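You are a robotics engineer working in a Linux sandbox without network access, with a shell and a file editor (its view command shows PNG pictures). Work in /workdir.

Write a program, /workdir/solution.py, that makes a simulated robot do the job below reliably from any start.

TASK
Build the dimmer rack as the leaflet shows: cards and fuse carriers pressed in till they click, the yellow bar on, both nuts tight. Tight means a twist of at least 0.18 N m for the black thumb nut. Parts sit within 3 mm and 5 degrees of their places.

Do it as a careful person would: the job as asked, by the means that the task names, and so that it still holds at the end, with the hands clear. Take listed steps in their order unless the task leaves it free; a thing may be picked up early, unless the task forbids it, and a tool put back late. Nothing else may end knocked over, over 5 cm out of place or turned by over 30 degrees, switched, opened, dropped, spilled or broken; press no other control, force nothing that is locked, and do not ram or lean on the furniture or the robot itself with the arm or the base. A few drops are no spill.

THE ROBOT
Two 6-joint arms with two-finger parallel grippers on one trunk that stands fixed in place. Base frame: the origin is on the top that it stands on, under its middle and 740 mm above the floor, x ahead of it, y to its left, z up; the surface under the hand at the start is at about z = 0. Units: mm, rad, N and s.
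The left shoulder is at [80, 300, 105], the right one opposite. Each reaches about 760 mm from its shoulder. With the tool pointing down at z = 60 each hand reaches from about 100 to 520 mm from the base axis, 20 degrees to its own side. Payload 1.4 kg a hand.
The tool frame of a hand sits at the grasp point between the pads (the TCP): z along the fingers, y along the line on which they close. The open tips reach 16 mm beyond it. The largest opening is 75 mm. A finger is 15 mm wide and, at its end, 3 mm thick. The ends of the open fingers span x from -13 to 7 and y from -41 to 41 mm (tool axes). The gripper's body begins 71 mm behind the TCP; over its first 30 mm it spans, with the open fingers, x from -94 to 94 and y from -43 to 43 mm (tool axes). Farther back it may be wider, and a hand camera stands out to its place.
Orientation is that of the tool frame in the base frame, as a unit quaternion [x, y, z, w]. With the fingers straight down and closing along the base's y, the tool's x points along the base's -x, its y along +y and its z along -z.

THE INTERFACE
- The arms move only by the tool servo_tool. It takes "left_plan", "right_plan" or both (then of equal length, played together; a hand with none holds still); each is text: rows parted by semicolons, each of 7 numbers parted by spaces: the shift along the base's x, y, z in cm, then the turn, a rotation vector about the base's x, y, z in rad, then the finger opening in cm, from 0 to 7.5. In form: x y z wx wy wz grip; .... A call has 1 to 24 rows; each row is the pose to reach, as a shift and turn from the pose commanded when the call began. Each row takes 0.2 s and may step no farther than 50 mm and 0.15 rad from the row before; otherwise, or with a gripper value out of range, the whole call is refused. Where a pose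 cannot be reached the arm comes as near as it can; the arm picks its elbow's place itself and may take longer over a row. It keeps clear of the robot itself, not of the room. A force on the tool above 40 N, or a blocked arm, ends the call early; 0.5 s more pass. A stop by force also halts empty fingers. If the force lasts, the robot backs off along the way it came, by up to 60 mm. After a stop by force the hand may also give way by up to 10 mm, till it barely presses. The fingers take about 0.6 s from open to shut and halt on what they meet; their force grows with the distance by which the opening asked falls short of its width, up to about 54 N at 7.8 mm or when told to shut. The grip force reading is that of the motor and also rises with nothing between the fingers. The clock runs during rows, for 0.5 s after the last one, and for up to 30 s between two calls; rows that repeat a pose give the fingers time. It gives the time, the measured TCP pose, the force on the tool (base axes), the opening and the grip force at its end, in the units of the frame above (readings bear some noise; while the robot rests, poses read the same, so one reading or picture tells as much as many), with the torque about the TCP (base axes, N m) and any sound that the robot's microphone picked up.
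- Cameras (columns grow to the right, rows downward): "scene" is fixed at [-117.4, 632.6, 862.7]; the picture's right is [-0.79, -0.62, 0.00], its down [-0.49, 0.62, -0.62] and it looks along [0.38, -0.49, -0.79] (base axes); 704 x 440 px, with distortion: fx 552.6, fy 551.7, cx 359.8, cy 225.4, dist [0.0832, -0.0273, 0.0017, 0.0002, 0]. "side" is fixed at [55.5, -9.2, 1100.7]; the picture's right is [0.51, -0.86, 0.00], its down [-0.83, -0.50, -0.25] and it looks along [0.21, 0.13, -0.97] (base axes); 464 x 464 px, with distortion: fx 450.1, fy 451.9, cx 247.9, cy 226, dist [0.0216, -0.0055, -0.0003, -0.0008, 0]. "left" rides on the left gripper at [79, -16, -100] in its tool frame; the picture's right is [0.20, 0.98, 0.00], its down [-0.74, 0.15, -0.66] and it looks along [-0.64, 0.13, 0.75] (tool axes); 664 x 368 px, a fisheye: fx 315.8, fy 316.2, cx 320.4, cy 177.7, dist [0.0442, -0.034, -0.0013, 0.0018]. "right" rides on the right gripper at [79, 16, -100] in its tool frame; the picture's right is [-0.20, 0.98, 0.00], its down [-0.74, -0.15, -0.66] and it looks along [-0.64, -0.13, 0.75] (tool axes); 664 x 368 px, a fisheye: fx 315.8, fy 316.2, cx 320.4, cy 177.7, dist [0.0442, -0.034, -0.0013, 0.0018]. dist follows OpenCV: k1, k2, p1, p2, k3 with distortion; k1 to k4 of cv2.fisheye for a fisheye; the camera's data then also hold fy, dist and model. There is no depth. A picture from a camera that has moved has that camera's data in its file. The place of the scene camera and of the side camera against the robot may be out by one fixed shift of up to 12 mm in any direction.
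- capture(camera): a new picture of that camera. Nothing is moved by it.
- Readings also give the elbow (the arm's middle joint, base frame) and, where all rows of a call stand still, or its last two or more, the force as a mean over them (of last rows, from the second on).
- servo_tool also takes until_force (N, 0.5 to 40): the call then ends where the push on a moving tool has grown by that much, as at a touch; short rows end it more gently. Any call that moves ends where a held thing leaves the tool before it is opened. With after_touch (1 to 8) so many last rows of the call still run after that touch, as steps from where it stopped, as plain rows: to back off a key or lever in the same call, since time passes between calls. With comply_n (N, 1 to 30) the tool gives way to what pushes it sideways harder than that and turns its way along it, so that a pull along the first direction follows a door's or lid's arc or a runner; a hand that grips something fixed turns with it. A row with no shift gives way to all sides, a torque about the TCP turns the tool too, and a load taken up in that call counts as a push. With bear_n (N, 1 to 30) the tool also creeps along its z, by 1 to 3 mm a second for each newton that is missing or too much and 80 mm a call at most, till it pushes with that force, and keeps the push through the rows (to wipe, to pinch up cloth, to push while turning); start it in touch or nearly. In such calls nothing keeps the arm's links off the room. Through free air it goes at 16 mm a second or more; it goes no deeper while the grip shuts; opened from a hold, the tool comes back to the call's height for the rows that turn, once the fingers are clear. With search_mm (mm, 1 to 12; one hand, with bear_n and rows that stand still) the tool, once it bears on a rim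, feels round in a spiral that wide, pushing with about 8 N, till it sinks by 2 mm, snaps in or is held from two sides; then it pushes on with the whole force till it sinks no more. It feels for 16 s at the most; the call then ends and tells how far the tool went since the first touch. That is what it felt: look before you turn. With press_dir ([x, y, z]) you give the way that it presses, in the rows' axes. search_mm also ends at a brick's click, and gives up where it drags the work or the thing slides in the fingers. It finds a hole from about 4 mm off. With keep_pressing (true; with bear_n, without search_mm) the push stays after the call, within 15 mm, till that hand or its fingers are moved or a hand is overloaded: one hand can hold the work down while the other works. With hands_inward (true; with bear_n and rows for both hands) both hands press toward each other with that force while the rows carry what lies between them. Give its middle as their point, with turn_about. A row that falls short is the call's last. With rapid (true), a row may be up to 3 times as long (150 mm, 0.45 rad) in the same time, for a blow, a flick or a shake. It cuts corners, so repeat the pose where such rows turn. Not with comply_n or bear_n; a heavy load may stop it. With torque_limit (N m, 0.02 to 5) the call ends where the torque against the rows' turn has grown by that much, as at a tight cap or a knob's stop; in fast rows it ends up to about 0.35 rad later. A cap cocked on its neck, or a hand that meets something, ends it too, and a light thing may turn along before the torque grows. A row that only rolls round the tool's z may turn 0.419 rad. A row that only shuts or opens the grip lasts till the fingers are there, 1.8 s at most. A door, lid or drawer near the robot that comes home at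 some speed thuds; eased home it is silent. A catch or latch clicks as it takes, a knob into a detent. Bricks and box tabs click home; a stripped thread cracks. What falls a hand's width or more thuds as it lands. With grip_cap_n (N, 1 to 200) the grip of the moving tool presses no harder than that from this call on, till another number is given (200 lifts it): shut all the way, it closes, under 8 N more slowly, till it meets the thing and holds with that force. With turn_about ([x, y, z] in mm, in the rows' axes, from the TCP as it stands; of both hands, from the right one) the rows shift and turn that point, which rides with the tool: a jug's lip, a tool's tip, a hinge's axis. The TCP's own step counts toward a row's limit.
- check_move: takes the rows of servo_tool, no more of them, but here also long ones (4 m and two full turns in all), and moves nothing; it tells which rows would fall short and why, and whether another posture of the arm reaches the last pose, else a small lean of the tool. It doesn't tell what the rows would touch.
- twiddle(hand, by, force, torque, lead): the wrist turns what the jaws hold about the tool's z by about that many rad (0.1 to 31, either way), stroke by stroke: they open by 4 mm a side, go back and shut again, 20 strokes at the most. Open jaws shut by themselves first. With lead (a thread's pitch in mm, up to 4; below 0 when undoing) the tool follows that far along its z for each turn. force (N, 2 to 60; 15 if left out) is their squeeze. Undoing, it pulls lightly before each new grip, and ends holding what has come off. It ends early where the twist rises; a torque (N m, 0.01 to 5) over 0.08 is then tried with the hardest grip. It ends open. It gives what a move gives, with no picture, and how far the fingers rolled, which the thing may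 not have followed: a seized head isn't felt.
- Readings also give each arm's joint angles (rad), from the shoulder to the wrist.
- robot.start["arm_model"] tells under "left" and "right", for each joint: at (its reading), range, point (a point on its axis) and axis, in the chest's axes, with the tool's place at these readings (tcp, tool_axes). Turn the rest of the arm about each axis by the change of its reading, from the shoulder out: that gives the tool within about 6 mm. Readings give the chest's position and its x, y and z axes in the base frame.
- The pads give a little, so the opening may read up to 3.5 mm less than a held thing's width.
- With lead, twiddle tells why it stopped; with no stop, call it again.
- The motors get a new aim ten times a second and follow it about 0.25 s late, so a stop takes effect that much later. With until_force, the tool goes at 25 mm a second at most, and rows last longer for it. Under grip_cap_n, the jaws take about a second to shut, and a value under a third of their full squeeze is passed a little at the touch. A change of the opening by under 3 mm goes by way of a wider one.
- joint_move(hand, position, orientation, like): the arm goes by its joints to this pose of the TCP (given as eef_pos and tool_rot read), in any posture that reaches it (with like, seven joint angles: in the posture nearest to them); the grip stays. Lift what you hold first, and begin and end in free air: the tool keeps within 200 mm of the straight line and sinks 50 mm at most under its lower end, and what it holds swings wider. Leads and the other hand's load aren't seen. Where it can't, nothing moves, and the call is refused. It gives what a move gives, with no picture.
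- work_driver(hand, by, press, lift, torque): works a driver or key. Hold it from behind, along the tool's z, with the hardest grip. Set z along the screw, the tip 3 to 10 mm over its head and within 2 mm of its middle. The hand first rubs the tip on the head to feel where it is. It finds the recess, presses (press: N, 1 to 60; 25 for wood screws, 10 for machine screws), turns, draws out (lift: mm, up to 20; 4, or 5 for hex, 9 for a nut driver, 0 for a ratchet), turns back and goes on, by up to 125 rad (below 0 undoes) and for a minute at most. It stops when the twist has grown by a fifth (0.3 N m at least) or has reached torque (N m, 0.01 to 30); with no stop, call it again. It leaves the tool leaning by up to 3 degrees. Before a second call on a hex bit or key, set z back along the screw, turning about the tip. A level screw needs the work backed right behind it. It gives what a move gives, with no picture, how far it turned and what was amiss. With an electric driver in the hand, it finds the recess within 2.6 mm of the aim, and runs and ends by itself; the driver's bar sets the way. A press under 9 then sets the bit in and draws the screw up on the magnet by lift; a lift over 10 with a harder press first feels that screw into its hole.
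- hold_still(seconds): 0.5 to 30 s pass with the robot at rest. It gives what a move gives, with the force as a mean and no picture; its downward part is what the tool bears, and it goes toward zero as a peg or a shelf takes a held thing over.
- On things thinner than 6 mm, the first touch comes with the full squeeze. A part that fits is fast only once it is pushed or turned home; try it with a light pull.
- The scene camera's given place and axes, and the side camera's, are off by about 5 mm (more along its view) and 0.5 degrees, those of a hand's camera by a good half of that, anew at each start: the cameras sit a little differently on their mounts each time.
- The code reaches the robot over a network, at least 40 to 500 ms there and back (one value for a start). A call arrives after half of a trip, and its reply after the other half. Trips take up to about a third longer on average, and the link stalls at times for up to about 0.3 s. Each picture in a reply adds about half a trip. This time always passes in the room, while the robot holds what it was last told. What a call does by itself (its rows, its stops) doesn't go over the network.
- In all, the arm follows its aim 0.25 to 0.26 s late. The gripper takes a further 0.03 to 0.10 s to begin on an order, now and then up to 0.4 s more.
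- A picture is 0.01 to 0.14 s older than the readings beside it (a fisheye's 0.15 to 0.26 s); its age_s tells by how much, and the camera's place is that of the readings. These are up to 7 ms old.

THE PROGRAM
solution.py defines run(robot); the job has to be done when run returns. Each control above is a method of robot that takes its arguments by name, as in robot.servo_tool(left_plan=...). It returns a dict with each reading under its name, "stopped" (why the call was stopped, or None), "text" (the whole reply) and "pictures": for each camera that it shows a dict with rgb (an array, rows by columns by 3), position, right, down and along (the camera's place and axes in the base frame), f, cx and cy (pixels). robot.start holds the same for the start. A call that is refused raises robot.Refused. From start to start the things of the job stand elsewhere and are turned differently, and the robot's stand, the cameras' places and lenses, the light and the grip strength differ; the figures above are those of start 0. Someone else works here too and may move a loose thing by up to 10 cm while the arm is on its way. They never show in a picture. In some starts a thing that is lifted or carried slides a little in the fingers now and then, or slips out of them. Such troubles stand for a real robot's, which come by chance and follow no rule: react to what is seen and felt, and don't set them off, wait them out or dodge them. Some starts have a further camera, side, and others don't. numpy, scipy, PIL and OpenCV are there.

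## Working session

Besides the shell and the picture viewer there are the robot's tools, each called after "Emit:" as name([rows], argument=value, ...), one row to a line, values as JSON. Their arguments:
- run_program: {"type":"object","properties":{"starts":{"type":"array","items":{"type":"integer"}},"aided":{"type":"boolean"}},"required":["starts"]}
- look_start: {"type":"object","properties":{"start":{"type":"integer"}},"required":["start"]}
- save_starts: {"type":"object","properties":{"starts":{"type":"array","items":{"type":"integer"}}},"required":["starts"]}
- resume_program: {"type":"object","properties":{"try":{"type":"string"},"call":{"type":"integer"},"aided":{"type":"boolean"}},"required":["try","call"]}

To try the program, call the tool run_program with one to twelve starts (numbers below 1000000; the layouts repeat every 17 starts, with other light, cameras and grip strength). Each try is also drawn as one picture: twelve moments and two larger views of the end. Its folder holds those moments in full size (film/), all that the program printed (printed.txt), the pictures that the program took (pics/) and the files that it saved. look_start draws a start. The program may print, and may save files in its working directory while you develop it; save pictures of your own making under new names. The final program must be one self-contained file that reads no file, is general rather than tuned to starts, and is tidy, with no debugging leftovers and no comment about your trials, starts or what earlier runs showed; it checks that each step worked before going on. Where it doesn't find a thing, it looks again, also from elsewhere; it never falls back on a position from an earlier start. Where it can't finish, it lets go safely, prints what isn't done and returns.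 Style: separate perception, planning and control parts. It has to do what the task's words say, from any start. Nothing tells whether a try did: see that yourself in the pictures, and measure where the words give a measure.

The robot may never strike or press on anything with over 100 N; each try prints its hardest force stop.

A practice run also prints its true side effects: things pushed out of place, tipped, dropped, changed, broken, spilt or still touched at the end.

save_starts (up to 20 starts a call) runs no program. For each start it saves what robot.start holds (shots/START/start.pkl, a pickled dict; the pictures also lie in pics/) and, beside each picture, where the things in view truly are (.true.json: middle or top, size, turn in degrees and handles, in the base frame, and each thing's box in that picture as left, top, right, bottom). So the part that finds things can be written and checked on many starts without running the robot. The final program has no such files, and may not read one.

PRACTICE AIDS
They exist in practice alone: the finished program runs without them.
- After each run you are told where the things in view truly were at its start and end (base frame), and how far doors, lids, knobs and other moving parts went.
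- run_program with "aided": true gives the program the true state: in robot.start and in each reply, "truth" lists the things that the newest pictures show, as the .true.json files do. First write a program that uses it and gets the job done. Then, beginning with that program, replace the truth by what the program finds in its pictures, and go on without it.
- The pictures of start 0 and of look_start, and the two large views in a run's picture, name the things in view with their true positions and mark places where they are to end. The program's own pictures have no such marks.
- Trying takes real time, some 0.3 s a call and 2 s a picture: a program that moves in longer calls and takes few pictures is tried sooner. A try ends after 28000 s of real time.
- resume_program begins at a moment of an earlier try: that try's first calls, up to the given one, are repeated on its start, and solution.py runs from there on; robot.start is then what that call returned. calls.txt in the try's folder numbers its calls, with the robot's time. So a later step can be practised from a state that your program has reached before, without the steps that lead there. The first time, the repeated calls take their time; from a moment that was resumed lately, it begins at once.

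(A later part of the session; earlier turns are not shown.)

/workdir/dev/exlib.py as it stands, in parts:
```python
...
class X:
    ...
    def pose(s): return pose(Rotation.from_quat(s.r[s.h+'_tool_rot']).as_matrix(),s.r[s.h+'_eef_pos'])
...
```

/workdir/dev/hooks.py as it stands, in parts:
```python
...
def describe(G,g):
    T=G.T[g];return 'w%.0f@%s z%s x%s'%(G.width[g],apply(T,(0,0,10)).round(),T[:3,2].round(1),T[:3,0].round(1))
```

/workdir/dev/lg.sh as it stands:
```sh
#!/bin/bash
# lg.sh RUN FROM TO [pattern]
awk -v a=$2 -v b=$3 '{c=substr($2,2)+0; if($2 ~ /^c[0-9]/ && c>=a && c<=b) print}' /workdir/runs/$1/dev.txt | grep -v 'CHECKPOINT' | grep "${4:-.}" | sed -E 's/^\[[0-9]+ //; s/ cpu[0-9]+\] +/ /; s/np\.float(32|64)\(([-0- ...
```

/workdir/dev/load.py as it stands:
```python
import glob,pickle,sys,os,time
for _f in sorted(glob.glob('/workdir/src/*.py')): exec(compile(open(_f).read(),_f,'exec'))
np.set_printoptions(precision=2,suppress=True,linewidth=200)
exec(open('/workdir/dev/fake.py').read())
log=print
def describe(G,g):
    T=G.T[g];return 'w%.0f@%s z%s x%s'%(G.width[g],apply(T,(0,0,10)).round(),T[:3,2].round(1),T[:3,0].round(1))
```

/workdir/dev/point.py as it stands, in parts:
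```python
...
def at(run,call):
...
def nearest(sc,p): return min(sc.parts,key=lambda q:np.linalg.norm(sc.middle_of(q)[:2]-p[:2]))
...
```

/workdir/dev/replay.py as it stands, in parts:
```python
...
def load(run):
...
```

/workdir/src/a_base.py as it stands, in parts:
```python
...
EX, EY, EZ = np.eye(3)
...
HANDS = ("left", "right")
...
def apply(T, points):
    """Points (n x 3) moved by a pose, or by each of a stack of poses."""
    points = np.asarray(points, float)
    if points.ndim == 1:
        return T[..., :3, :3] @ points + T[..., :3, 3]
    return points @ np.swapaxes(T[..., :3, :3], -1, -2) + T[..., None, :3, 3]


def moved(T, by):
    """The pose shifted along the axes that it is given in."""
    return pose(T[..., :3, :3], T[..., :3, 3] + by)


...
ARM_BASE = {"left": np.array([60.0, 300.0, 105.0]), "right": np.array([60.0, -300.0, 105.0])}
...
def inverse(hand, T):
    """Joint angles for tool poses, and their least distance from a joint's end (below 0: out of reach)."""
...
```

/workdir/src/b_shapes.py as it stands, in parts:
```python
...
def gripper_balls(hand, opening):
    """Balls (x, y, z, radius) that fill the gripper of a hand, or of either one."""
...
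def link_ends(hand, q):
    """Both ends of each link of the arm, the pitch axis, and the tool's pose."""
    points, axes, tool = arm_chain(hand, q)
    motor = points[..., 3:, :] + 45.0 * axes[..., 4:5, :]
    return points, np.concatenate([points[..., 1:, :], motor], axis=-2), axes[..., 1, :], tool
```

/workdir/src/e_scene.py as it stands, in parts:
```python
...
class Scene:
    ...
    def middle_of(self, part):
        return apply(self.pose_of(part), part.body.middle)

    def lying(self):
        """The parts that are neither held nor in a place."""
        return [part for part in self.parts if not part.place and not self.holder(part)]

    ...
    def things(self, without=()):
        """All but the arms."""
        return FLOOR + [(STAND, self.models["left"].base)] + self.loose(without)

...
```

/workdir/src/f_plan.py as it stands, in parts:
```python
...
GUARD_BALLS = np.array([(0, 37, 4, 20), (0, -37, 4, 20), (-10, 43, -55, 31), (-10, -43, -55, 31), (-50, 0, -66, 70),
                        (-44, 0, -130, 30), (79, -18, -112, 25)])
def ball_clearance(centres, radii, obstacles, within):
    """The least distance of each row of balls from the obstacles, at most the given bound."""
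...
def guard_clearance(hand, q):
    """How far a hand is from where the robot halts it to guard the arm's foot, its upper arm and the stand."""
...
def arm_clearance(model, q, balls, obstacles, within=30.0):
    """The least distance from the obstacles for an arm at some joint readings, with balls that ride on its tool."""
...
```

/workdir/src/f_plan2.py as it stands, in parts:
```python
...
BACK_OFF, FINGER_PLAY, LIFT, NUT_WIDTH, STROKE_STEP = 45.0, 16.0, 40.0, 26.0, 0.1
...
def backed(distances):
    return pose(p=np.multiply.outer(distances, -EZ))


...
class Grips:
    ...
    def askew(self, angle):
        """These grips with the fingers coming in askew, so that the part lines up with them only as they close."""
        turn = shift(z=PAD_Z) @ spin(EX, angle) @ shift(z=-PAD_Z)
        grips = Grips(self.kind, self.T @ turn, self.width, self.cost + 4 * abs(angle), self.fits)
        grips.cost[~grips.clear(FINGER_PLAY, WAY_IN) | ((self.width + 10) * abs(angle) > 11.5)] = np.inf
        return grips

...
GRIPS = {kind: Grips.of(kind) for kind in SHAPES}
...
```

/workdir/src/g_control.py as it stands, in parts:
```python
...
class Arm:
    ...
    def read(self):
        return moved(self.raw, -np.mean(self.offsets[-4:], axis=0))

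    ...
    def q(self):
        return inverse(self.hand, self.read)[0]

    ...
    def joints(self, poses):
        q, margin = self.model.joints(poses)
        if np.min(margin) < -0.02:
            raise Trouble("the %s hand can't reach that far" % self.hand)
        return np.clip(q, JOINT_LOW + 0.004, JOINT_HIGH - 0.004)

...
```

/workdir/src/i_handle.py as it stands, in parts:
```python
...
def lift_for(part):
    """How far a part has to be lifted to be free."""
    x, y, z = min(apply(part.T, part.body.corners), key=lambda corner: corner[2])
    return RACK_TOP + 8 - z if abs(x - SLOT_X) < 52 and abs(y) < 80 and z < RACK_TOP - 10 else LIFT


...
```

```bash
cd /workdir && cat > tmp/why.py <<'E'
def why(sc,part,n=6,skews=(0,.2,-.2,.4,-.4),hands=HANDS):
    obs=sc.things([part]);names=['fix','room','stand','leaf']+[p.kind[:5] for p in sc.parts if p is not part]
    for h in hands:
        rows=[];m=sc.models[h]
        for a in skews:
            g=GRIPS[part.kind].askew(a);ok=np.flatnonzero(np.isfinite(g.cost))
            for S in g.symmetry:
              tools=part.T@S@g.T[ok]
              for k,T in zip(ok,tools):
                if T[2,2]>0.1: continue
                W=np.array([T,T@backed(BACK_OFF),moved(T,lift_for(part)*EZ)]);q,mg=m.joints(W)
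                if mg.min()<-.15: continue
                b=gripper_balls(h,g.width[k]+FINGER_PLAY)
                r=[ball_clearance(apply(W,b[:,:3]),b[:,3],[o],15.).min() for o in obs];gd=guard_clearance(h,q).min();al=arm_clearance(m,q,b[:1],obs,15.).min()
                rows.append((min(min(r),mg.min()*60,gd-4,al),a,describe(g,k)[:40],mg.round(2),q[0].round(2),names[int(np.argmin(r))],round(float(min(r)),1),'guard',round(gd),'links',round(float(al))))
        rows.sort(key=lambda r:-r[0]);print(h,len(rows))
        for r in rows[:n]: print('   %.1f'%r[0],*r[1:])
E
cat > tmp/t2.py <<'E'
exec(open('/workdir/dev/point.py').read());exec(open('/workdir/tmp/why.py').read())
for run,call,p in (('020_start2',269,(141,215)),('020_start6',100,(137,227)),('020_start11',60,(-230,-58))):
    job,sc,D=at(run,call);part=nearest(sc,np.array(p));print(run,sc.leaflet[0][1][:3,3],[(p.kind[:5],sc.middle_of(p).round()) for p in sc.lying() if np.linalg.norm(sc.middle_of(p)-sc.middle_of(part))<160]);why(sc,part)
E
time python3 tmp/t2.py | cut -c1-220
```

```text
020_start2 [294.33  73.26   0.  ] [('triac', array([141., 215.,  19.])), ('nut', array([79., 90., 15.]))]
left 116
   -0.0 -0.4 w2@[43. -0. 20.] z[-0.8 -0.4  0.5] x[-0. [0.32 0.28 0.32] [ 0.31  0.6   0.34  0.15 -1.03 -0.52] fix -0.0 guard 157 links 0
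   -0.1 -0.4 w2@[43. -0. 20.] z[-0.9 -0.4  0.2] x[-0. [0.26 0.27 0.26] [ 0.3   0.84 -0.12  0.88 -1.09  0.02] fix -0.1 guard 132 links 0
   -0.2 -0.4 w2@[38. -0. 23.] z[-0.8 -0.4  0.5] x[-0. [0.33 0.29 0.33] [ 0.3   0.6   0.34  0.13 -1.02 -0.55] fix -0.2 guard 157 links 0
   -0.3 -0.4 w2@[37. -0. 22.] z[-0.9 -0.4  0.2] x[-0. [0.26 0.27 0.26] [ 0.28  0.83 -0.11  0.85 -1.09 -0.01] fix -0.3 guard 135 links 0
   -0.5 -0.4 w2@[43. -0. 40.] z[-0.7 -0.4  0.7] x[-0. [0.5  0.43 0.5 ] [ 0.28  0.52  0.58 -0.36 -0.85 -0.94] fix -0.5 guard 140 links 0
   -0.5 -0.4 w2@[43. -0. 40.] z[-0.8 -0.4  0.5] x[-0. [0.33 0.29 0.33] [ 0.3   0.66  0.25  0.17 -1.02 -0.55] fix -0.5 guard 158 links 0
right 107
   -17.9 0.4 w2@[-43.  -0.  20.] z[ 0.9 -0.4  0. ] x[ [-0.03  0.36 -0.1 ] [ 0.58  1.41 -1.08  0.39  0.94  1.03] fix -14.8 guard 158 links -18
   -19.6 -0.4 w2@[-43.  -0.  40.] z[ 0.9 -0.4  0. ] x[ [ 0.02 -0.05  0.02] [ 0.65  1.04 -0.33 -0.05  0.89 -2.04] nut -16.9 guard 158 links -20
   -19.8 0.4 w2@[-43.  -0.  60.] z[ 0.8 -0.4  0.5] x[ [0.64 0.66 0.64] [ 0.63  1.11 -0.41 -0.21  0.45  1.41] fix -19.8 guard 158 links -15
   -20.8 0.4 w2@[-43.  -0.  40.] z[ 0.9 -0.4  0.2] x[ [0.64 0.59 0.64] [ 0.59  1.19 -0.6  -0.03  0.71  1.25] fix -20.8 guard 158 links -4
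   -23.0 0.2 w2@[40. -0. 16.] z[ 0.  -0.2  1. ] x[1.  [0.09 0.03 0.09] [ 1.1   1.29 -0.7  -0.11 -1.    1.97] fix -21.9 guard 158 links -23
   -26.1 -0.4 w2@[-43.  -0.  20.] z[ 0.9 -0.4  0. ] x[ [ 0.04 -0.03  0.04] [ 0.67  0.97 -0.2  -0.13  0.87 -2.02] nut -16.2 guard 158 links -26
020_start6 [282.08  16.36   0.  ] [('power', array([137., 227.,  22.])), ('triac', array([ 63., 327.,  38.]))]
left 164
   4.4 -0.4 w2@[43. -0. 40.] z[-0.7 -0.4  0.7] x[-0. [0.42 0.4  0.42] [ 0.32  0.72 -0.01  0.61 -0.93 -0.66] fix 4.4 guard 158 links 4
   2.2 -0.4 w2@[43. -0. 40.] z[-0.8 -0.4  0.5] x[-0. [0.32 0.06 0.2 ] [ 0.32  1.02 -0.52  1.21 -1.03 -0.23] fix 2.2 guard 88 links 4
   1.9 -0.4 w2@[38. -0. 23.] z[-0.8 -0.4  0.5] x[-0. [0.33 0.12 0.25] [ 0.32  0.94 -0.38  1.17 -1.02 -0.22] fix 1.9 guard 93 links 9
   1.1 -0.4 w2@[39. -0. 24.] z[-0.7 -0.4  0.7] x[-0. [0.42 0.4  0.42] [ 0.33  0.66  0.07  0.6  -0.93 -0.65] triac 1.1 guard 158 links 9
   0.8 -0.4 w2@[43. -0. 20.] z[-0.8 -0.4  0.5] x[-0. [0.33 0.09 0.22] [ 0.34  0.94 -0.39  1.2  -1.02 -0.2 ] triac 0.8 guard 90 links 10
   0.2 -0.4 w2@[43. -0. 20.] z[-0.7 -0.4  0.7] x[-0. [0.42 0.4  0.42] [ 0.34  0.66  0.08  0.62 -0.93 -0.62] triac 0.2 guard 158 links 11
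right 107
   -7.8 0.4 w2@[-43.  -0.  20.] z[ 0.9 -0.4  0.2] x[ [0.45 0.49 0.45] [ 0.68  1.01 -0.32 -0.17  0.57  1.57] fix -7.8 guard 158 links -7
   -11.7 0.4 w2@[-43.  -0.  40.] z[ 0.9 -0.4  0.2] x[ [0.47 0.5  0.47] [ 0.66  1.07 -0.43 -0.12  0.59  1.56] fix -11.7 guard 158 links 3
   -13.3 0.4 w2@[-37.  -0.  20.] z[ 0.9 -0.4  0. ] x[ [0.51 0.46 0.51] [ 0.65  1.21 -0.68  0.01  0.84  1.43] fix -13.3 guard 158 links 4
   -13.3 0.4 w2@[-43.  -0.  20.] z[ 0.9 -0.4  0. ] x[ [0.5  0.45 0.5 ] [ 0.64  1.19 -0.63 -0.    0.85  1.43] fix -13.3 guard 158 links 4
   -13.5 -0.4 w2@[-43.  -0.  40.] z[ 0.9 -0.4  0. ] x[ [0.41 0.36 0.41] [ 0.72  0.94 -0.23 -0.22  0.78 -1.65] leaf -11.2 guard 158 links -14
   -14.6 0.4 w2@[-43.  -0.  40.] z[ 0.9 -0.4  0. ] x[ [0.48 0.43 0.48] [ 0.62  1.29 -0.82  0.1   0.87  1.41] room -14.6 guard 158 links -5
020_start11 [295.34  28.32   0.  ] [('contr', array([-230.,  -58.,    9.])), ('fuse ', array([-199., -173.,   21.]))]
left 58
   -4.8 0 w2@[-43.  10.  79.] z[ 0.3 -1.   0. ] x[ [0.48 0.36 0.11] [-1.44  0.91 -0.72  1.06 -0.09 -0.3 ] stand -4.8 guard 90 links 15
   -17.7 0.4 w2@[-43.  -0.  20.] z[ 0.9 -0.4  0.2] x[ [0.48 0.45 0.64] [-1.48  0.58  0.8  -1.05 -0.01  1.42] triac -17.7 guard 13 links -4
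   -26.5 -0.4 w2@[-43.  -0.  20.] z[ 0.9 -0.4  0.2] x[ [0.4  0.41 0.4 ] [-1.22  0.64  0.77 -1.08 -0.24 -1.64] room -26.5 guard 38 links -9
   -33.4 0.2 w2@[-43.  -0.  20.] z[ 0.9 -0.2  0.3] x[ [ 0.08 -0.05  0.23] [-1.5   0.77  0.83 -1.46  0.05  1.42] room -33.4 guard -5 links -26
   -44.4 -0.2 w2@[-43.  -0.  20.] z[ 0.9 -0.2  0.3] x[ [ 0.05 -0.08  0.19] [-1.23  0.83  0.79 -1.49 -0.21 -1.69] room -44.4 guard 16 links -20
   -66.5 0 w11@[16.  0. 91.] z[ 0.9  0.  -0.5] x[-0 [0.2  0.12 0.2 ] [-1.8   1.12 -0.18 -0.75  1.15  1.25] room -30.3 guard 49 links -66
right 251
   -23.9 -0.4 w2@[43. -0. 20.] z[-0.9 -0.4  0.2] x[-0. [ 0.03 -0.12 -0.11] [-0.52  0.62  0.64  1.49  0.26  1.84] fix -19.8 guard 17 links -24
   -78.0 0.2 w2@[-42.  10.  79.] z[ 0.  -1.  -0.2] x[ [0.42 0.22 0.25] [ 1.44 -0.57  1.02  1.11 -0.05 -0.57] stand -12.6 guard -22 links -78
   -78.1 0.2 w2@[-26.  10.  79.] z[ 0.  -1.  -0.2] x[ [0.38 0.19 0.21] [ 1.36 -0.64  1.04  1.15 -0.05 -0.65] stand -4.2 guard -22 links -78
   -79.2 0.2 w2@[-43.  10.  79.] z[ 0.3 -0.9 -0.2] x[ [0.39 0.2  0.21] [ 1.59 -0.28  0.93  1.13 -0.16 -0.45] stand 4.3 guard -22 links -79
   -79.6 0 w2@[46. 10. 79.] z[-0.3 -1.   0. ] x[-1. [0.32 0.14 0.13] [-0.43 -0.3   0.96  1.21  0.02  0.72] fuse  11.3 guard -23 links -80
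   -80.5 0.2 w2@[-27.  10.  79.] z[ 0.3 -0.9 -0.2] x[ [0.37 0.18 0.19] [ 1.55 -0.35  0.98  1.15 -0.16 -0.49] stand 4.4 guard -23 links -81
real	0m7.778s
user	0m12.075s
sys	0m0.375s
```

```bash
cd /workdir && sed -i 's/def why(sc,part,n=6,skews=(0,.2,-.2,.4,-.4),hands=HANDS):/def why(sc,part,n=6,skews=(0,.2,-.2,.4,-.4),hands=HANDS,sel=lambda g,k:True):/; s/if T\[2,2\]>0.1: continue/if T[2,2]>0.1 or not sel(g,k): continue/' tmp/why.py && cat > tmp/t2.py <<'E'
exec(open('/workdir/dev/point.py').read());exec(open('/workdir/tmp/why.py').read())
for run,call,p in (('020_start2',269,(141,215)),('020_start6',100,(137,227))):
    job,sc,D=at(run,call);part=nearest(sc,np.array(p));print(run,part.T.round(2)[:3]);why(sc,part,8,hands=['left'],sel=lambda g,k:apply(g.T[k],10*EZ)[2]>70)
g=GRIPS['triac card']
print([describe(g,k)[:50] for k in range(len(g.T)) if g.width[k]>40 and g.T[k][1,2]<-.5])
E
time python3 tmp/t2.py | cut -c1-1820
```

```text
020_start2 [[ -0.05   0.02   1.    90.99]
 [  1.    -0.03   0.05 213.12]
 [  0.03   1.    -0.02  19.73]]
left 3
   -1.3 0 w2@[-41.  10.  79.] z[-0.3 -1.   0. ] x[ [ 0.2  -0.02  0.01] [-0.08  0.94 -0.72  1.33 -0.19 -1.67] fix 15.0 guard 158 links 15
   -1.7 0 w2@[-25.  10.  79.] z[-0.3 -1.   0. ] x[ [ 0.19 -0.03  0.01] [-0.04  0.94 -0.71  1.34 -0.19 -1.64] fix 15.0 guard 158 links 15
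   -7.2 0 w2@[46. 10. 79.] z[-0.3 -1.   0. ] x[-1. [ 0.14 -0.12 -0.06] [ 0.1   0.96 -0.75  1.4  -0.19 -1.49] fix 15.0 guard 152 links 15
020_start6 [[  0.12   0.32   0.94  90.3 ]
 [  0.99  -0.04  -0.11 233.1 ]
 [  0.     0.95  -0.32  37.75]]
left 0
['w43@[10.  1. 90.] z[ 0. -1. -0.] x[ 0.  0. -1.]', 'w43@[10. -2. 90.] z[ 0. -1. -0.] x[ 0.  0. -1.]', 'w43@[10. -5. 90.] z[ 0. -1. -0.] x[ 0.  0. -1.]', 'w43@[10.  1. 90.] z[ 0.  -1.  -0.2] x[ 0.   0.2 -1', 'w43@[10. -2. 90.] z[ 0.  -1.  -0.2] x[ 0.   0.2 -1', 'w43@[10.  1. 90.] z[ 0.  -0.9 -0.3] x[ 0.   0.3 -0', 'w43@[10.  1. 90.] z[ 0.  -0.9 -0.5] x[ 0.   0.5 -0', 'w43@[10.  1. 91.] z[ 0.  -0.8 -0.6] x[ 0.   0.6 -0', 'w43@[10.  1. 91.] z[ 0.  -0.8 -0.6] x[ 0.  -0.6  0', 'w43@[10.  1. 91.] z[ 0.  -0.6 -0.8] x[ 0.   0.8 -0', 'w43@[10.  1. 91.] z[ 0.  -0.6 -0.8] x[ 0.  -0.8  0']
real	0m3.266s
user	0m5.049s
sys	0m0.374s
```

View /workdir/runs/020_start2/film.png

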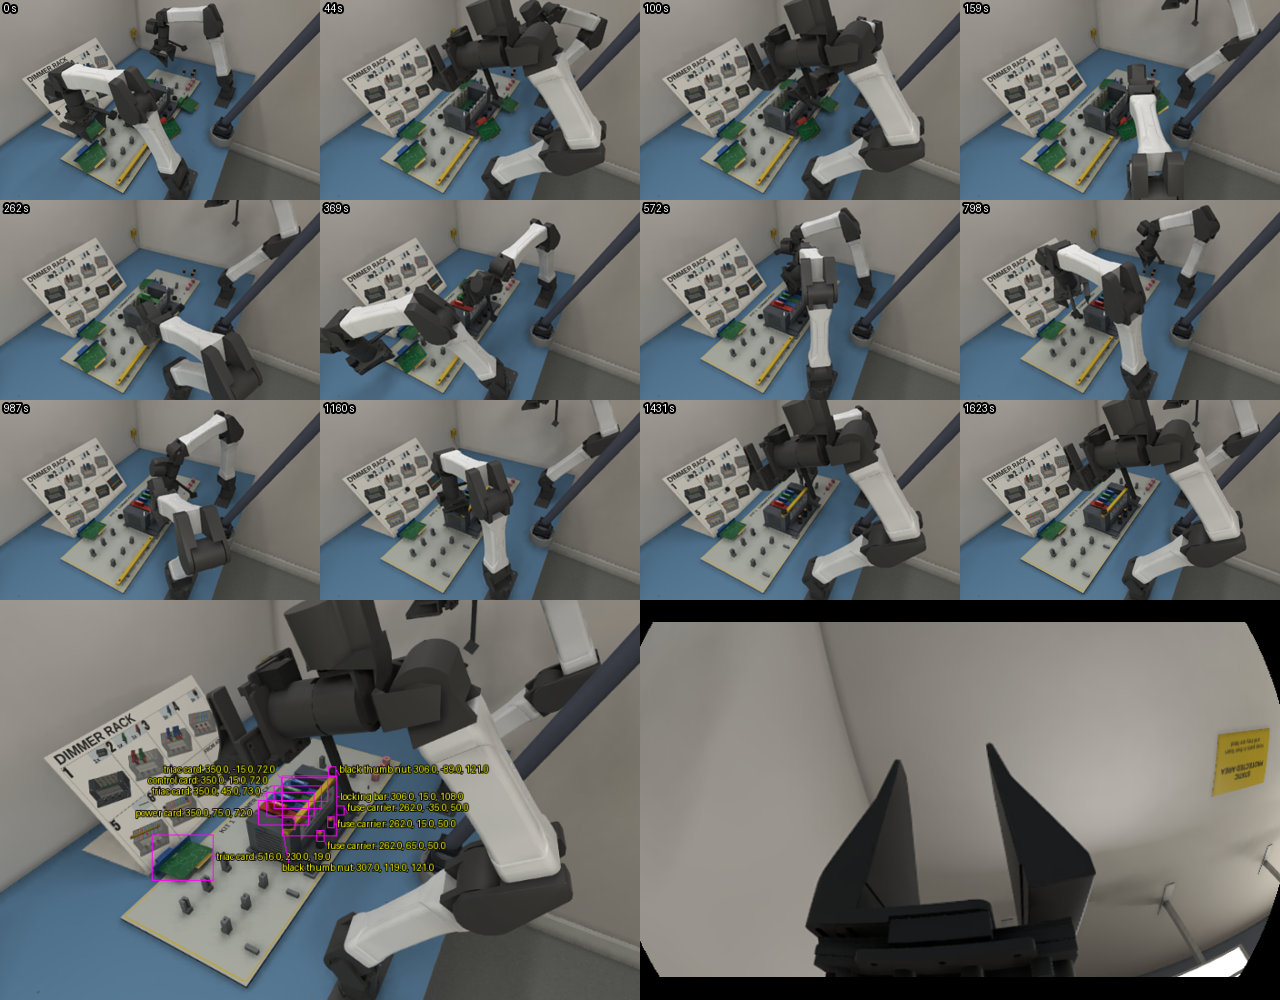

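```bash
cd /workdir && W=200 dev/lg.sh 020_start11 50 150 'route\|gripped\|TROUB\|reach' | head -24; W=200 dev/lg.sh 020_start4 364 420 'route\|gripped\|TROUB\|reach\|locate\|again' | head -14;  W=200 dev/lg.sh 020_start10 95 250 'route\|TROUB' | head -24
```

```text
c50 v18 right {'21} t 144.0 F [-0.3, 0.3, 0.5] Mz 0.05 gap 18.3 0.1 {'right hand out of reach, approached as far as the arm can': "row 18 (row 18: the arm would meet the robot's body; short by 9.0 mm 
c53 v19 right {'8} t 148.2 F [0.1, -1.6, 0.1] Mz -0.03 gap 18.3 0.0 {'right hand out of reach, approached as far as the arm can': "row 5 (row 5: the arm would meet the robot's body; short by 6.0 mm an
c54 v19 right {'6} t 149.3 F [0.7, -0.3, 1.0] Mz -0.01 gap 18.3 0.1 {'right hand out of reach, approached as far as the arm can': "row 2 (row 2: the arm would meet the robot's body; short by 4.0 mm an
c55 v19 right {'6} t 150.4 F [0.8, 0.2, -0.1] Mz 0.01 gap 18.3 0.1 {'right hand out of reach, approached as far as the arm can': "row 2 (row 2: the arm would meet the robot's body; short by 4.0 mm and
c56 v19 right {'6, 'until_force': 12} t 151.5 F [-0.4, -0.6, 0.4] Mz -0.01 gap 18.3 0.0 {'right hand out of reach, approached as far as the arm can': "row 2 (row 2: the arm would meet the robot's body
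c57 v19 right {'6} t 152.4 F [0.2, 0.6, -0.5] Mz -0.03 gap 18.3 0.1 {'right hand out of reach, approached as far as the arm can': "row 1 (row 1: the arm would meet the robot's body; short by 3.0 mm an
c58 v19 right {'6} t 153.3 F [0.1, 0.0, -0.2] Mz 0.01 gap 18.3 0.1 {'right hand out of reach, approached as far as the arm can': "row 1 (row 1: the arm would meet the robot's body; short by 4.0 mm and
c59 v19 right {'6} t 154.2 F [-0.1, 0.3, 0.2] Mz -0.04 gap 18.3 0.0 {'right hand out of reach, approached as far as the arm can': "row 1 (row 1: the arm would meet the robot's body; short by 4.0 mm an
c60 v19 gripped control card width 2.0 gap 0.0 off [ -2.13 -4.97 -28.32 1.84 -1.58 3.26]
c62 v19 TROUBLE the fingers didn't get the control card
c65 v20 right {'16} t 168.4 F [-1.0, 1.3, -1.4] Mz 0.0 gap 74.7 0.0 {'right hand out of reach, approached as far as the arm can': 'row 11 (row 11: joint 4 at its end (1 is at the shoulder); short by 2
c67 v21 right {'24} t 171.8 F [-0.1, 0.2, -0.2] Mz -0.01 gap 74.7 0.0 {'right hand out of reach, approached as far as the arm can': 'row 11 (row 11: joint 4 at its end (1 is at the shoulder); short by
c69 v22 route control card [-229.37 -57.25 9.26] pick right lay the control card in slot 3 cost 6.9 w2@[-42. 10. 79.] z[ 0. -1. 0.] x[ 1. 0. -0.] False [-262.63 56.74 32.78]
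c70 v22 TROUBLE the right arm was stopped on its way
c77 v25 route control card [-229.37 -57.25 9.26] pick right lay the control card in slot 3 cost 6.9 w2@[-42. 10. 79.] z[ 0. -1. 0.] x[ 1. 0. -0.] False [-268.54 138.34 32.78]
c80 v26 right {'4, 'until_force': 12} t 203.7 F [0.9, -0.6, 0.2] Mz 0.0 gap 17.7 0.0 {'right hand out of reach, approached as far as the arm can': "row 2 (row 2: the arm would meet the robot's body; s
c81 v26 right {'5} t 204.6 F [0.8, 0.0, 0.1] Mz -0.01 gap 17.7 0.1 {'right hand out of reach, approached as far as the arm can': "row 1 (row 1: the arm would meet the robot's body; short by 3.0 mm and
c82 v26 right {'5} t 205.5 F [-0.4, -0.2, -0.7] Mz 0.01 gap 17.7 0.1 {'right hand out of reach, approached as far as the arm can': "row 1 (row 1: the arm would meet the robot's body; short by 4.0 mm a
c83 v26 right {'5} t 206.3 F [-0.1, 0.2, 1.0] Mz 0.03 gap 17.7 0.0 {'right hand out of reach, approached as far as the arm can': "row 1 (row 1: the arm would meet the robot's body; short by 3.0 mm and
c84 v26 right {'7, 'until_force': 12} t 207.4 F [0.4, -0.1, -0.7] Mz -0.01 gap 17.7 0.2 {'right hand out of reach, approached as far as the arm can': "row 2 (row 2: the arm would meet the robot's body
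c85 v26 right {'7} t 208.3 F [1.1, -0.3, 0.1] Mz -0.02 gap 17.7 0.1 {'right hand out of reach, approached as far as the arm can': "row 1 (row 1: the arm would meet the robot's body; short by 4.0 mm an
c86 v26 right {'7} t 209.2 F [0.1, 0.0, 0.5] Mz -0.03 gap 17.7 0.0 {'right hand out of reach, approached as far as the arm can': "row 1 (row 1: the arm would meet the robot's body; short by 4.0 mm and
c87 v26 right {'7} t 210.1 F [1.0, -0.6, -0.9] Mz -0.02 gap 17.7 0.2 {'right hand out of reach, approached as far as the arm can': "row 1 (row 1: the arm would meet the robot's body; short by 4.0 mm a
c88 v26 gripped control card width 2.0 gap 0.0 off [ 0.26 -1.7 -37.18 -0.52 -0.02 -0.05]
c364 v117 right {'6} t 818.8 F [1.7, 0.3, -1.7] Mz -0.01 gap 32.3 0.1 {'right hand out of reach, approached as far as the arm can': "row 4 (row 4: the arm would meet the robot's body; short by 4.0 mm 
c364 v117 TROUBLE the fingers didn't get the fuse carrier
c373 v120 locate nut gain 2.11 share 0.97 cells 422 by [ 0.32 0.02 0.05 -1.32 0.82 -0.26]
c373 v120 locate fuse carrier gain 1.49 share 0.73 cells 341 by [ 0.09 0.27 -0.32 -1.45 0.56 -2.15]
c373 v120 route fuse carrier [-152.88 -120.95 13.44] pick left fit fuse carrier 1 cost 3.7 w16@[-0. 0. 31.] z[-0.9 0. -0.4] x[-0.4 0. 0.9] False [-119.6 45.61 64.64]
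c376 v121 locate fuse carrier gain 0.88 share 0.70 cells 318 by [-0.48 -0.31 -0.71 0.1 0.17 1.34]
c385 v121 gripped fuse carrier width 16.0 gap 14.5 off [ 0.46 -0.4 0.81 -0.28 -0.05 0.01]
c387 v122 locate fuse carrier gain 1.34 share 0.70 cells 325 by [-0.65 -0.4 -1.19 -3.64 2.8 0.01]
c387 v122 again fuse carrier gain 1.34 share 0.70 cells 325 by [-0.65 -0.4 -1.19 -3.64 2.8 0.01]
c110 v35 TROUBLE the fingers didn't get the control card
c116 v38 route control card [-177.77 -301.41 25.67] pick right pass the control card in slot 3 cost 3.5 w2@[-27. 10. 79.] z[ 0.3 -1. 0. ] x[ 1. 0.3 -0. ] w11@[18. 0. 90.] z[ 0.6 0. -0.8] x[-0.8 0. -0.
c135 v39 TROUBLE the fingers didn't get the control card
c141 v42 route control card [-178.29 -300.88 26.08] pick right pass the control card in slot 3 cost 3.6 w2@[-25. 10. 79.] z[-0.3 -1. 0. ] x[ 1. -0.3 0. ] w11@[18. 0. 90.] z[ 0.6 0. -0.8] x[-0.8 0. -0.
c159 v43 TROUBLE the right hand can't reach that far
c159 v43 route control card [-178.29 -300.88 26.08] pick right pass the control card in slot 3 cost 4.7 w2@[-41. 10. 79.] z[-0.3 -1. 0. ] x[ 1. -0.3 0. ] w11@[10. 0. 90.] z[ 0.6 0. -0.8] x[-0.8 0. -0.
c177 v44 TROUBLE the right hand can't reach that far
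c177 v44 route control card [-178.29 -300.88 26.08] pick right pass the control card in slot 3 cost 4.1 w2@[44. 10. 79.] z[ 0.3 -1. 0. ] x[ 1. 0.3 -0. ] w11@[10. 0. 90.] z[ 0.9 0. -0.5] x[-0.5 0. -0.9
c187 v46 route control card [-178.4 -300.54 61.53] held right pass the control card in slot 3 cost 3.4 w2@[45. 10. 79.] z[ 0.2 -1. -0. ] x[1. 0.2 0. ] w11@[10. 0. 90.] z[ 0.9 0. -0.5] x[-0.5 0. -0.9] 
c203 v49 route control card [ -5.48 -62.68 259.21] held left fit the control card in slot 3 cost 0.1 w11@[12. -0. 91.] z[ 0.9 -0. -0.5] x[-0.5 0. -0.9] False [-21.16 -0.43 118.03]
c230 v59 route power card [-164.85 168.47 19.51] pick left fit the power card in slot 1 cost 3.0 w43@[10. 1. 90.] z[ 0. -0.9 -0.5] x[ 0. 0.5 -0.9] False [-14. 69.53 117.5 ]
c241 v61 route power card [-162.85 167.75 56.07] held left fit the power card in slot 1 cost 0.3 w43@[10. 0. 90.] z[ 0. -0.9 -0.5] x[ 0. 0.5 -0.9] False [-14.27 69. 117. ]
c241 v61 TROUBLE there is no free way for the left arm
c241 v61 route power card [-162.85 167.75 56.07] held left fit the power card in slot 1 cost 0.3 w43@[10. 0. 90.] z[ 0. -0.9 -0.5] x[ 0. 0.5 -0.9] False [-14.27 69. 117. ]
```

```bash
cd /workdir && W=230 dev/lg.sh 020_start11 88 190 'route\|gripped\|TROUB' | head -14; cat runs/020_start11/printed.txt | tail -3;  W=200 dev/lg.sh 020_start10 241 420 'route\|TROUB' | uniq | head -14
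```

```text
c88 v26 gripped control card width 2.0 gap 0.0 off [ 0.26 -1.7 -37.18 -0.52 -0.02 -0.05]
c90 v26 TROUBLE the fingers didn't get the control card
c97 v29 route control card [-229.49 -57.17 9.8 ] pick right lay the control card in slot 3 cost 6.8 w2@[-42. 10. 79.] z[ 0. -1. 0.] x[ 1. 0. -0.] False [-195. 174.63 32.78]
c110 v30 gripped control card width 2.0 gap 0.0 off [ -1.27 -1.11 -36.89 -0.45 -0.01 0.14]
c112 v30 TROUBLE the fingers didn't get the control card
c119 v33 route control card [-229.47 -57.48 9.93] pick right lay the control card in slot 3 cost 7.2 w2@[46. 10. 79.] z[-0.3 -1. 0. ] x[-1. 0.3 0. ] False [-235.76 17.57 32.34]
c130 v34 gripped control card width 2.0 gap 0.0 off [ -0.33 1.68 -20.68 -0.33 0.34 -0.04]
c132 v34 TROUBLE the fingers didn't get the control card
c139 v37 route control card [-229.53 -57.32 9.39] pick right lay the control card in slot 3 cost 8.4 w2@[-26. 10. 79.] z[ 0. -1. 0.] x[ 1. 0. -0.] False [-276.44 146.84 32.78]
c151 v38 gripped control card width 2.0 gap 0.0 off [ 0.92 -3.35 -29.74 0.94 -0.64 1.59]
c153 v38 TROUBLE the fingers didn't get the control card
c163 v41 route control card [-229.7 -57.16 9.4 ] pick right lay the control card in slot 3 cost 8.6 w2@[46. 10. 79.] z[-0.3 -1. 0. ] x[-1. 0.3 0. ] False [-212.09 94.83 32.34]
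c174 v42 gripped control card width 2.0 gap 0.0 off [ -0.02 1.34 -22.37 -0.35 0.12 0.38]
c176 v42 TROUBLE the fingers didn't get the control card
TIME UP
calls 826 views 191 cpu 116 real 3304
c241 v61 route power card [-162.85 167.75 56.07] held left fit the power card in slot 1 cost 0.3 w43@[10. 0. 90.] z[ 0. -0.9 -0.5] x[ 0. 0.5 -0.9] False [-14.27 69. 117. ]
c241 v61 TROUBLE there is no free way for the left arm
c241 v61 route power card [-162.85 167.75 56.07] held left fit the power card in slot 1 cost 0.3 w43@[10. 0. 90.] z[ 0. -0.9 -0.5] x[ 0. 0.5 -0.9] False [-14.27 69. 117. ]
c267 v71 route triac card [ 70.5 405.71 17.08] pick left pass the triac card in slot 2 cost 3.4 w2@[46. 10. 79.] z[-0.3 -1. 0. ] x[-1. 0.3 0. ] w11@[10. 0. 90.] z[ 0.8 0. -0.6] x[-0.6 0. -0.8] [-26.17
c281 v73 route triac card [ 72.46 406.52 50.98] held left pass the triac card in slot 2 cost 2.4 w2@[46. 9. 78.] z[-0.3 -1. -0. ] x[-1. 0.3 0. ] w11@[10. 0. 90.] z[ 0.8 0. -0.6] x[-0.6 0. -0.8] [-70.2
c296 v76 route triac card [-80.24 49.33 230.21] held right fit the triac card in slot 2 cost 0.2 w11@[11. 0. 90.] z[ 0.8 -0. -0.6] x[-0.6 -0. -0.8] False [-20.38 30.09 118.84]
c323 v86 route triac card [121.67 97.87 19.41] pick left pass the triac card in slot 4 cost 3.4 w2@[46. 10. 79.] z[-0.3 -1. 0. ] x[-1. 0.3 0. ] w11@[10. 0. 90.] z[ 0.8 0. -0.6] x[-0.6 0. -0.8] [ 3.32 
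c334 v88 route triac card [119.69 97.27 50.32] held left pass the triac card in slot 4 cost 2.3 w2@[47. 10. 79.] z[-0.3 -1. -0. ] x[-1. 0.3 0. ] w11@[10. 0. 90.] z[ 0.8 0. -0.6] x[-0.6 0. -0.8] [-52.2
c350 v91 route triac card [-58.08 30.09 234.13] held right fit the triac card in slot 4 cost 0.2 w11@[11. -0. 89.] z[ 0.8 -0. -0.6] x[-0.6 0. -0.8] False [-20.78 -30.03 117.78]
c375 v101 route triac card [-183.21 -124.71 20.1 ] pick right pass the triac card in slot 5 cost 3.4 w2@[-42. 10. 79.] z[ 0. -1. 0.] x[ 1. 0. -0.] w11@[10. 0. 90.] z[ 0.8 0. -0.6] x[-0.6 0. -0.8] [-10
c386 v103 route triac card [-185.04 -127.89 55.93] held right pass the triac card in slot 5 cost 2.5 w2@[-41. 9. 79.] z[-0. -1. -0.] x[ 1. -0. 0.] w11@[10. 0. 90.] z[ 0.6 0. -0.8] x[-0.8 0. -0.6] [-16
c388 v104 TROUBLE there is no free way for the left arm
c388 v104 route triac card [-172.9 40.98 149.34] held right pass the triac card in slot 5 cost 3.9 w2@[-41. 8. 79.] z[ 0. -1. -0.] x[1. 0. 0.] w43@[10. 0. 91.] z[ 0. -0.5 -0.9] x[ 0. 0.9 -0.5] [ 36.11
c403 v107 route triac card [ 51.21 -94.83 244. ] held left fit the triac card in slot 5 cost 0.6 w43@[10. -0. 90.] z[ 0. -0.5 -0.9] x[ 0. 0.9 -0.5] False [-13.73 -55.11 120.98]
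```

View /workdir/shots/11/pics/000_scene.png

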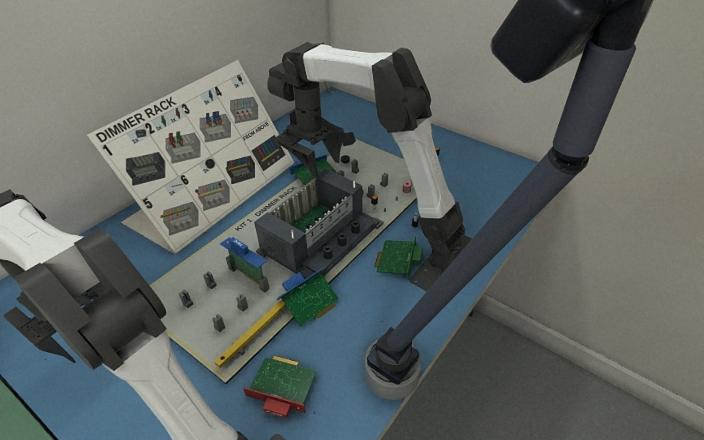

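```bash
cd /workdir && cat > tmp/e3.py <<'E'
exec(open('/workdir/dev/load.py').read())
import glob
def parts(hand,q,gap):
    starts,ends,_,tool=link_ends(hand,q[None]);foot,mirror=ARM_BASE[hand]*(1,1,0),(1,np.sign(ARM_BASE[hand][1]),1)
    c=np.concatenate([apply(tool,GUARD_BALLS[:,:3]*mirror),ends[:,1:3]],axis=1)
    rods=[(foot+(14,-86,44),foot+(14,86,44),16),(foot+76*EZ,foot+95*EZ,48),(starts[:,:1],ends[:,:1],36),(30*EX,400*EZ-153*EX,25)];R=[]
    for a,b,r in rods:
        s=np.clip(((c-a)*(b-a)).sum(-1)/((b-a)**2).sum(-1),0,1);R.append(np.linalg.norm(c-a-s[...,None]*(b-a),axis=-1)[0]-r-np.r_[GUARD_BALLS[:,3],58,35])
    R=np.array(R);return round(R.min(),1),np.unravel_index(R.argmin(),R.shape)
free=[];last=None
for f in sorted(glob.glob('runs/020*/dev.pkl')):
    D=pickle.load(open(f,'rb'))
    for k,(n,kw,r) in enumerate(D['calls']):
        for h in HANDS:
            if h+'_plan' in kw:
                T=pose(Rotation.from_quat(r[h+'_tool_rot']).as_matrix(),r[h+'_eef_pos']);q=inverse(h,T)[0];g=parts(h,q,0)
                t=[v for a,v in r.items() if 'out of reach' in a]
                if t and 'body' in t[0]:
                    key=(f,k//12)
                    if key!=last: print(f[9:-8],k,h,T[:3,3].round(),'gap',round(r[h+'_finger_gap']),g[0],[int(x) for x in g[1]],t[0][:12],t[0].split(';')[1][:22])
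                    last=key
                elif not t: free.append((g[0],f[9:-8],k,h,[int(x) for x in g[1]],round(r[h+'_finger_gap']),T[:3,3].round()))
free.sort(key=lambda r:r[0]);seen=set()
for r in free[:200]:
    if (r[1],r[2]//15) not in seen and len(seen)<12: seen.add((r[1],r[2]//15));print(*r)
E
python3 tmp/e3.py | cut -c1-150
```

```text
start0 578 right [ 171. -154.   66.] gap 32 8.5 [0, 4] row 23 (row   short by 13.0 mm and 
start0 588 right [ 158. -136.   42.] gap 32 -7.7 [0, 4] row 2 (row 2  short by 6.0 mm and 0
start1 459 right [ 202. -330.   78.] gap 32 10.1 [2, 2] row 17 (row   short by 5.0 mm and 0
start10 89 right [ 202. -326.  118.] gap 18 -0.5 [2, 6] row 17 (row   short by 4.0 mm and 0
start10 96 right [ 202. -326.  118.] gap 18 -0.6 [2, 6] row 2 (row 2  short by 3.0 mm and 0
start10 119 right [ 182. -310.  113.] gap 18 -4.2 [2, 6] row 3 (row 3  short by 5.0 mm and 0
start10 120 right [ 182. -310.  113.] gap 18 -4.2 [2, 6] row 2 (row 2  short by 3.0 mm and 0
start10 141 right [ 134. -296.  120.] gap 18 2.6 [2, 6] row 5 (row 5  short by 28.0 mm and 
start10 144 right [ 144. -297.  107.] gap 18 -4.8 [2, 6] row 6 (row 6  short by 6.0 mm and 0
start10 156 right [ 144. -297.  107.] gap 18 -4.8 [2, 6] row 2 (row 2  short by 5.0 mm and 0
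start10 168 right [ 151. -300.  117.] gap 18 -4.7 [2, 6] row 2 (row 2  short by 6.0 mm and 0
start11 49 right [ 131. -217.   94.] gap 18 5.0 [2, 1] row 18 (row   short by 9.0 mm and 0
start11 79 right [ 115. -210.   74.] gap 18 -2.4 [0, 1] row 2 (row 2  short by 10.0 mm and 
start11 84 right [ 115. -210.   74.] gap 18 -2.5 [0, 1] row 1 (row 1  short by 4.0 mm and 0
start11 101 right [ 114. -210.   74.] gap 18 -3.5 [0, 1] row 3 (row 3  short by 6.0 mm and 0
start11 108 right [ 114. -210.   74.] gap 18 -3.5 [0, 1] row 1 (row 1  short by 3.0 mm and 0
start11 124 right [ 145. -301.   54.] gap 18 -12.7 [2, 2] row 2 (row 2  short by 3.0 mm and 0
start11 140 right [ 136. -221.  110.] gap 18 2.8 [2, 1] row 18 (row   short by 6.0 mm and 0
start11 144 right [ 122. -226.   66.] gap 18 -9.5 [0, 1] row 2 (row 2  short by 8.0 mm and 0
start11 163 right [ 171. -310.  108.] gap 18 2.1 [2, 0] row 10 (row   short by 11.0 mm and 
start11 169 right [ 145. -301.   56.] gap 18 -13.0 [2, 2] row 2 (row 2  short by 6.0 mm and 0
start11 184 right [ 145. -228.  104.] gap 17 1.4 [2, 1] row 8 (row 8  short by 5.0 mm and 0
start11 192 right [ 123. -228.   62.] gap 17 -11.3 [0, 1] row 1 (row 1  short by 4.0 mm and 0
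start11 259 right [ 118. -222.   73.] gap 17 -10.5 [2, 3] row 2 (row 2  short by 9.0 mm and 0
start11 264 right [ 118. -223.   73.] gap 17 -10.7 [2, 3] row 1 (row 1  short by 4.0 mm and 0
start11 280 right [ 108. -197.   74.] gap 18 -4.0 [0, 1] row 2 (row 2  short by 14.0 mm and 
start11 608 right [ 222. -281.  151.] gap 75 9.2 [2, 6] row 24 (row   short by 2.0 mm and 0
start4 363 right [ 185. -123.   54.] gap 32 -2.7 [0, 4] row 4 (row 4  short by 4.0 mm and 0
start6 600 right [ 203. -241.   37.] gap 42 -3.2 [0, 6] row 4 (row 4  short by 5.0 mm and 0
start6 618 right [ 205. -234.   31.] gap 42 1.3 [0, 6] row 5 (row 5  short by 3.0 mm and 0
start9 170 left [133. 199.  79.] gap 43 -9.6 [2, 4] row 11 (row   short by 14.0 mm and 
-13.1 start11 173 right [2, 2] 0 [ 144. -301.   56.]
-12.9 start11 59 right [0, 1] 0 [ 121. -221.   63.]
-12.9 start11 60 right [0, 1] 18 [ 121. -222.   63.]
-12.7 start11 123 right [2, 2] 18 [ 145. -301.   54.]
-11.5 start11 195 right [0, 1] 18 [ 122. -228.   62.]
-11.4 start11 194 right [0, 1] 0 [ 123. -229.   62.]
-10.8 start11 268 right [2, 3] 18 [ 117. -222.   73.]
-10.5 start11 150 right [0, 1] 0 [ 121. -225.   65.]
-10.4 start3 51 right [0, 1] 18 [ 136. -214.   34.]
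-9.2 start9 177 left [2, 4] 59 [133. 198.  77.]
-8.3 start0 589 right [0, 4] 0 [ 158. -136.   41.]
-5.1 start10 158 right [2, 6] 18 [ 144. -297.  107.]
```

```bash
cd /workdir && sed -i 's/    c=np.concatenate(\[apply(tool,GUARD_BALLS\[:,:3\]\*mirror)/    GB=GUARD_BALLS*1.;GB[:4,1]-=np.sign(GB[:4,1])*(75-gap)\/2*np.array([1,1,KJ,KJ])\n    c=np.concatenate([apply(tool,GB[:,:3]*mirror)/; s/g=parts(h,q,0)/g=parts(h,q,max(r[h+"_finger_gap"],17))/; s/^import glob/import glob;KJ=float(sys.argv[1])/' tmp/e3.py && python3 tmp/e3.py 1 | cut -c1-80 | sed -n '12,60p'; python3 tmp/e3.py 0.5 | cut -c1-80 | sed -n '12,60p' | grep '\[2, [23]\]'
```

```text
start11 49 right [ 131. -217.   94.] gap 18 27.5 [2, 1] row 18 (row   short by 9
start11 79 right [ 115. -210.   74.] gap 18 7.1 [0, 1] row 2 (row 2  short by 10
start11 84 right [ 115. -210.   74.] gap 18 6.9 [0, 1] row 1 (row 1  short by 4.
start11 101 right [ 114. -210.   74.] gap 18 5.9 [0, 1] row 3 (row 3  short by 6
start11 108 right [ 114. -210.   74.] gap 18 5.6 [0, 1] row 1 (row 1  short by 3
start11 124 right [ 145. -301.   54.] gap 18 6.4 [2, 2] row 2 (row 2  short by 3
start11 140 right [ 136. -221.  110.] gap 18 26.6 [2, 1] row 18 (row   short by 
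start11 144 right [ 122. -226.   66.] gap 18 7.9 [0, 1] row 2 (row 2  short by 8
start11 163 right [ 171. -310.  108.] gap 18 28.2 [2, 0] row 10 (row   short by 
start11 169 right [ 145. -301.   56.] gap 18 5.9 [2, 2] row 2 (row 2  short by 6
start11 184 right [ 145. -228.  104.] gap 17 27.9 [2, 1] row 8 (row 8  short by 
start11 192 right [ 123. -228.   62.] gap 17 7.6 [0, 1] row 1 (row 1  short by 4
start11 259 right [ 118. -222.   73.] gap 17 8.0 [2, 3] row 2 (row 2  short by 9
start11 264 right [ 118. -223.   73.] gap 17 7.8 [2, 3] row 1 (row 1  short by 4
start11 280 right [ 108. -197.   74.] gap 18 4.2 [0, 1] row 2 (row 2  short by 1
start11 608 right [ 222. -281.  151.] gap 75 9.2 [2, 6] row 24 (row   short by 2
start4 363 right [ 185. -123.   54.] gap 32 -2.7 [0, 4] row 4 (row 4  short by 4
start6 600 right [ 203. -241.   37.] gap 42 -3.2 [0, 6] row 4 (row 4  short by 5
start6 618 right [ 205. -234.   31.] gap 42 1.3 [0, 6] row 5 (row 5  short by 3.
start9 170 left [133. 199.  79.] gap 43 -9.6 [2, 4] row 11 (row   short by 14.0 
-9.2 start9 177 left [2, 4] 59 [133. 198.  77.]
-8.3 start0 589 right [0, 4] 0 [ 158. -136.   41.]
-5.1 start10 158 right [2, 6] 18 [ 144. -297.  107.]
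-4.9 start6 604 right [0, 6] 0 [ 203. -243.   36.]
-4.5 start10 176 right [2, 6] 18 [ 152. -300.  117.]
-4.4 start10 132 right [2, 6] 0 [ 182. -310.  113.]
-4.2 start10 118 right [2, 6] 18 [ 182. -311.  113.]
-0.5 start10 90 right [2, 6] 18 [ 202. -326.  118.]
-0.0 start1 451 right [2, 4] 32 [ 188. -311.   52.]
0.7 start6 622 right [0, 6] 24 [ 205. -233.   30.]
0.9 start1 489 right [0, 4] 22 [ 216. -214.   75.]
1.4 start1 445 right [2, 4] 32 [ 186. -309.   51.]
start11 49 right [ 131. -217.   94.] gap 18 21.3 [2, 3] row 18 (row   short by 9
start11 124 right [ 145. -301.   54.] gap 18 -4.0 [2, 2] row 2 (row 2  short by 
start11 144 right [ 122. -226.   66.] gap 18 0.3 [2, 3] row 2 (row 2  short by 8
start11 169 right [ 145. -301.   56.] gap 18 -4.4 [2, 2] row 2 (row 2  short by 
start11 184 right [ 145. -228.  104.] gap 17 26.2 [2, 3] row 8 (row 8  short by 
start11 192 right [ 123. -228.   62.] gap 17 -1.4 [2, 3] row 1 (row 1  short by 
start11 259 right [ 118. -222.   73.] gap 17 -2.2 [2, 3] row 2 (row 2  short by 
start11 264 right [ 118. -223.   73.] gap 17 -2.4 [2, 3] row 1 (row 1  short by 
-4.4 start11 168 right [2, 2] 18 [ 145. -301.   56.]
-4.1 start11 130 right [2, 2] 18 [ 144. -301.   54.]
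-2.7 start11 268 right [2, 3] 18 [ 117. -222.   73.]
-1.7 start11 195 right [2, 3] 18 [ 122. -228.   62.]
-1.5 start11 194 right [2, 3] 0 [ 123. -229.   62.]
```

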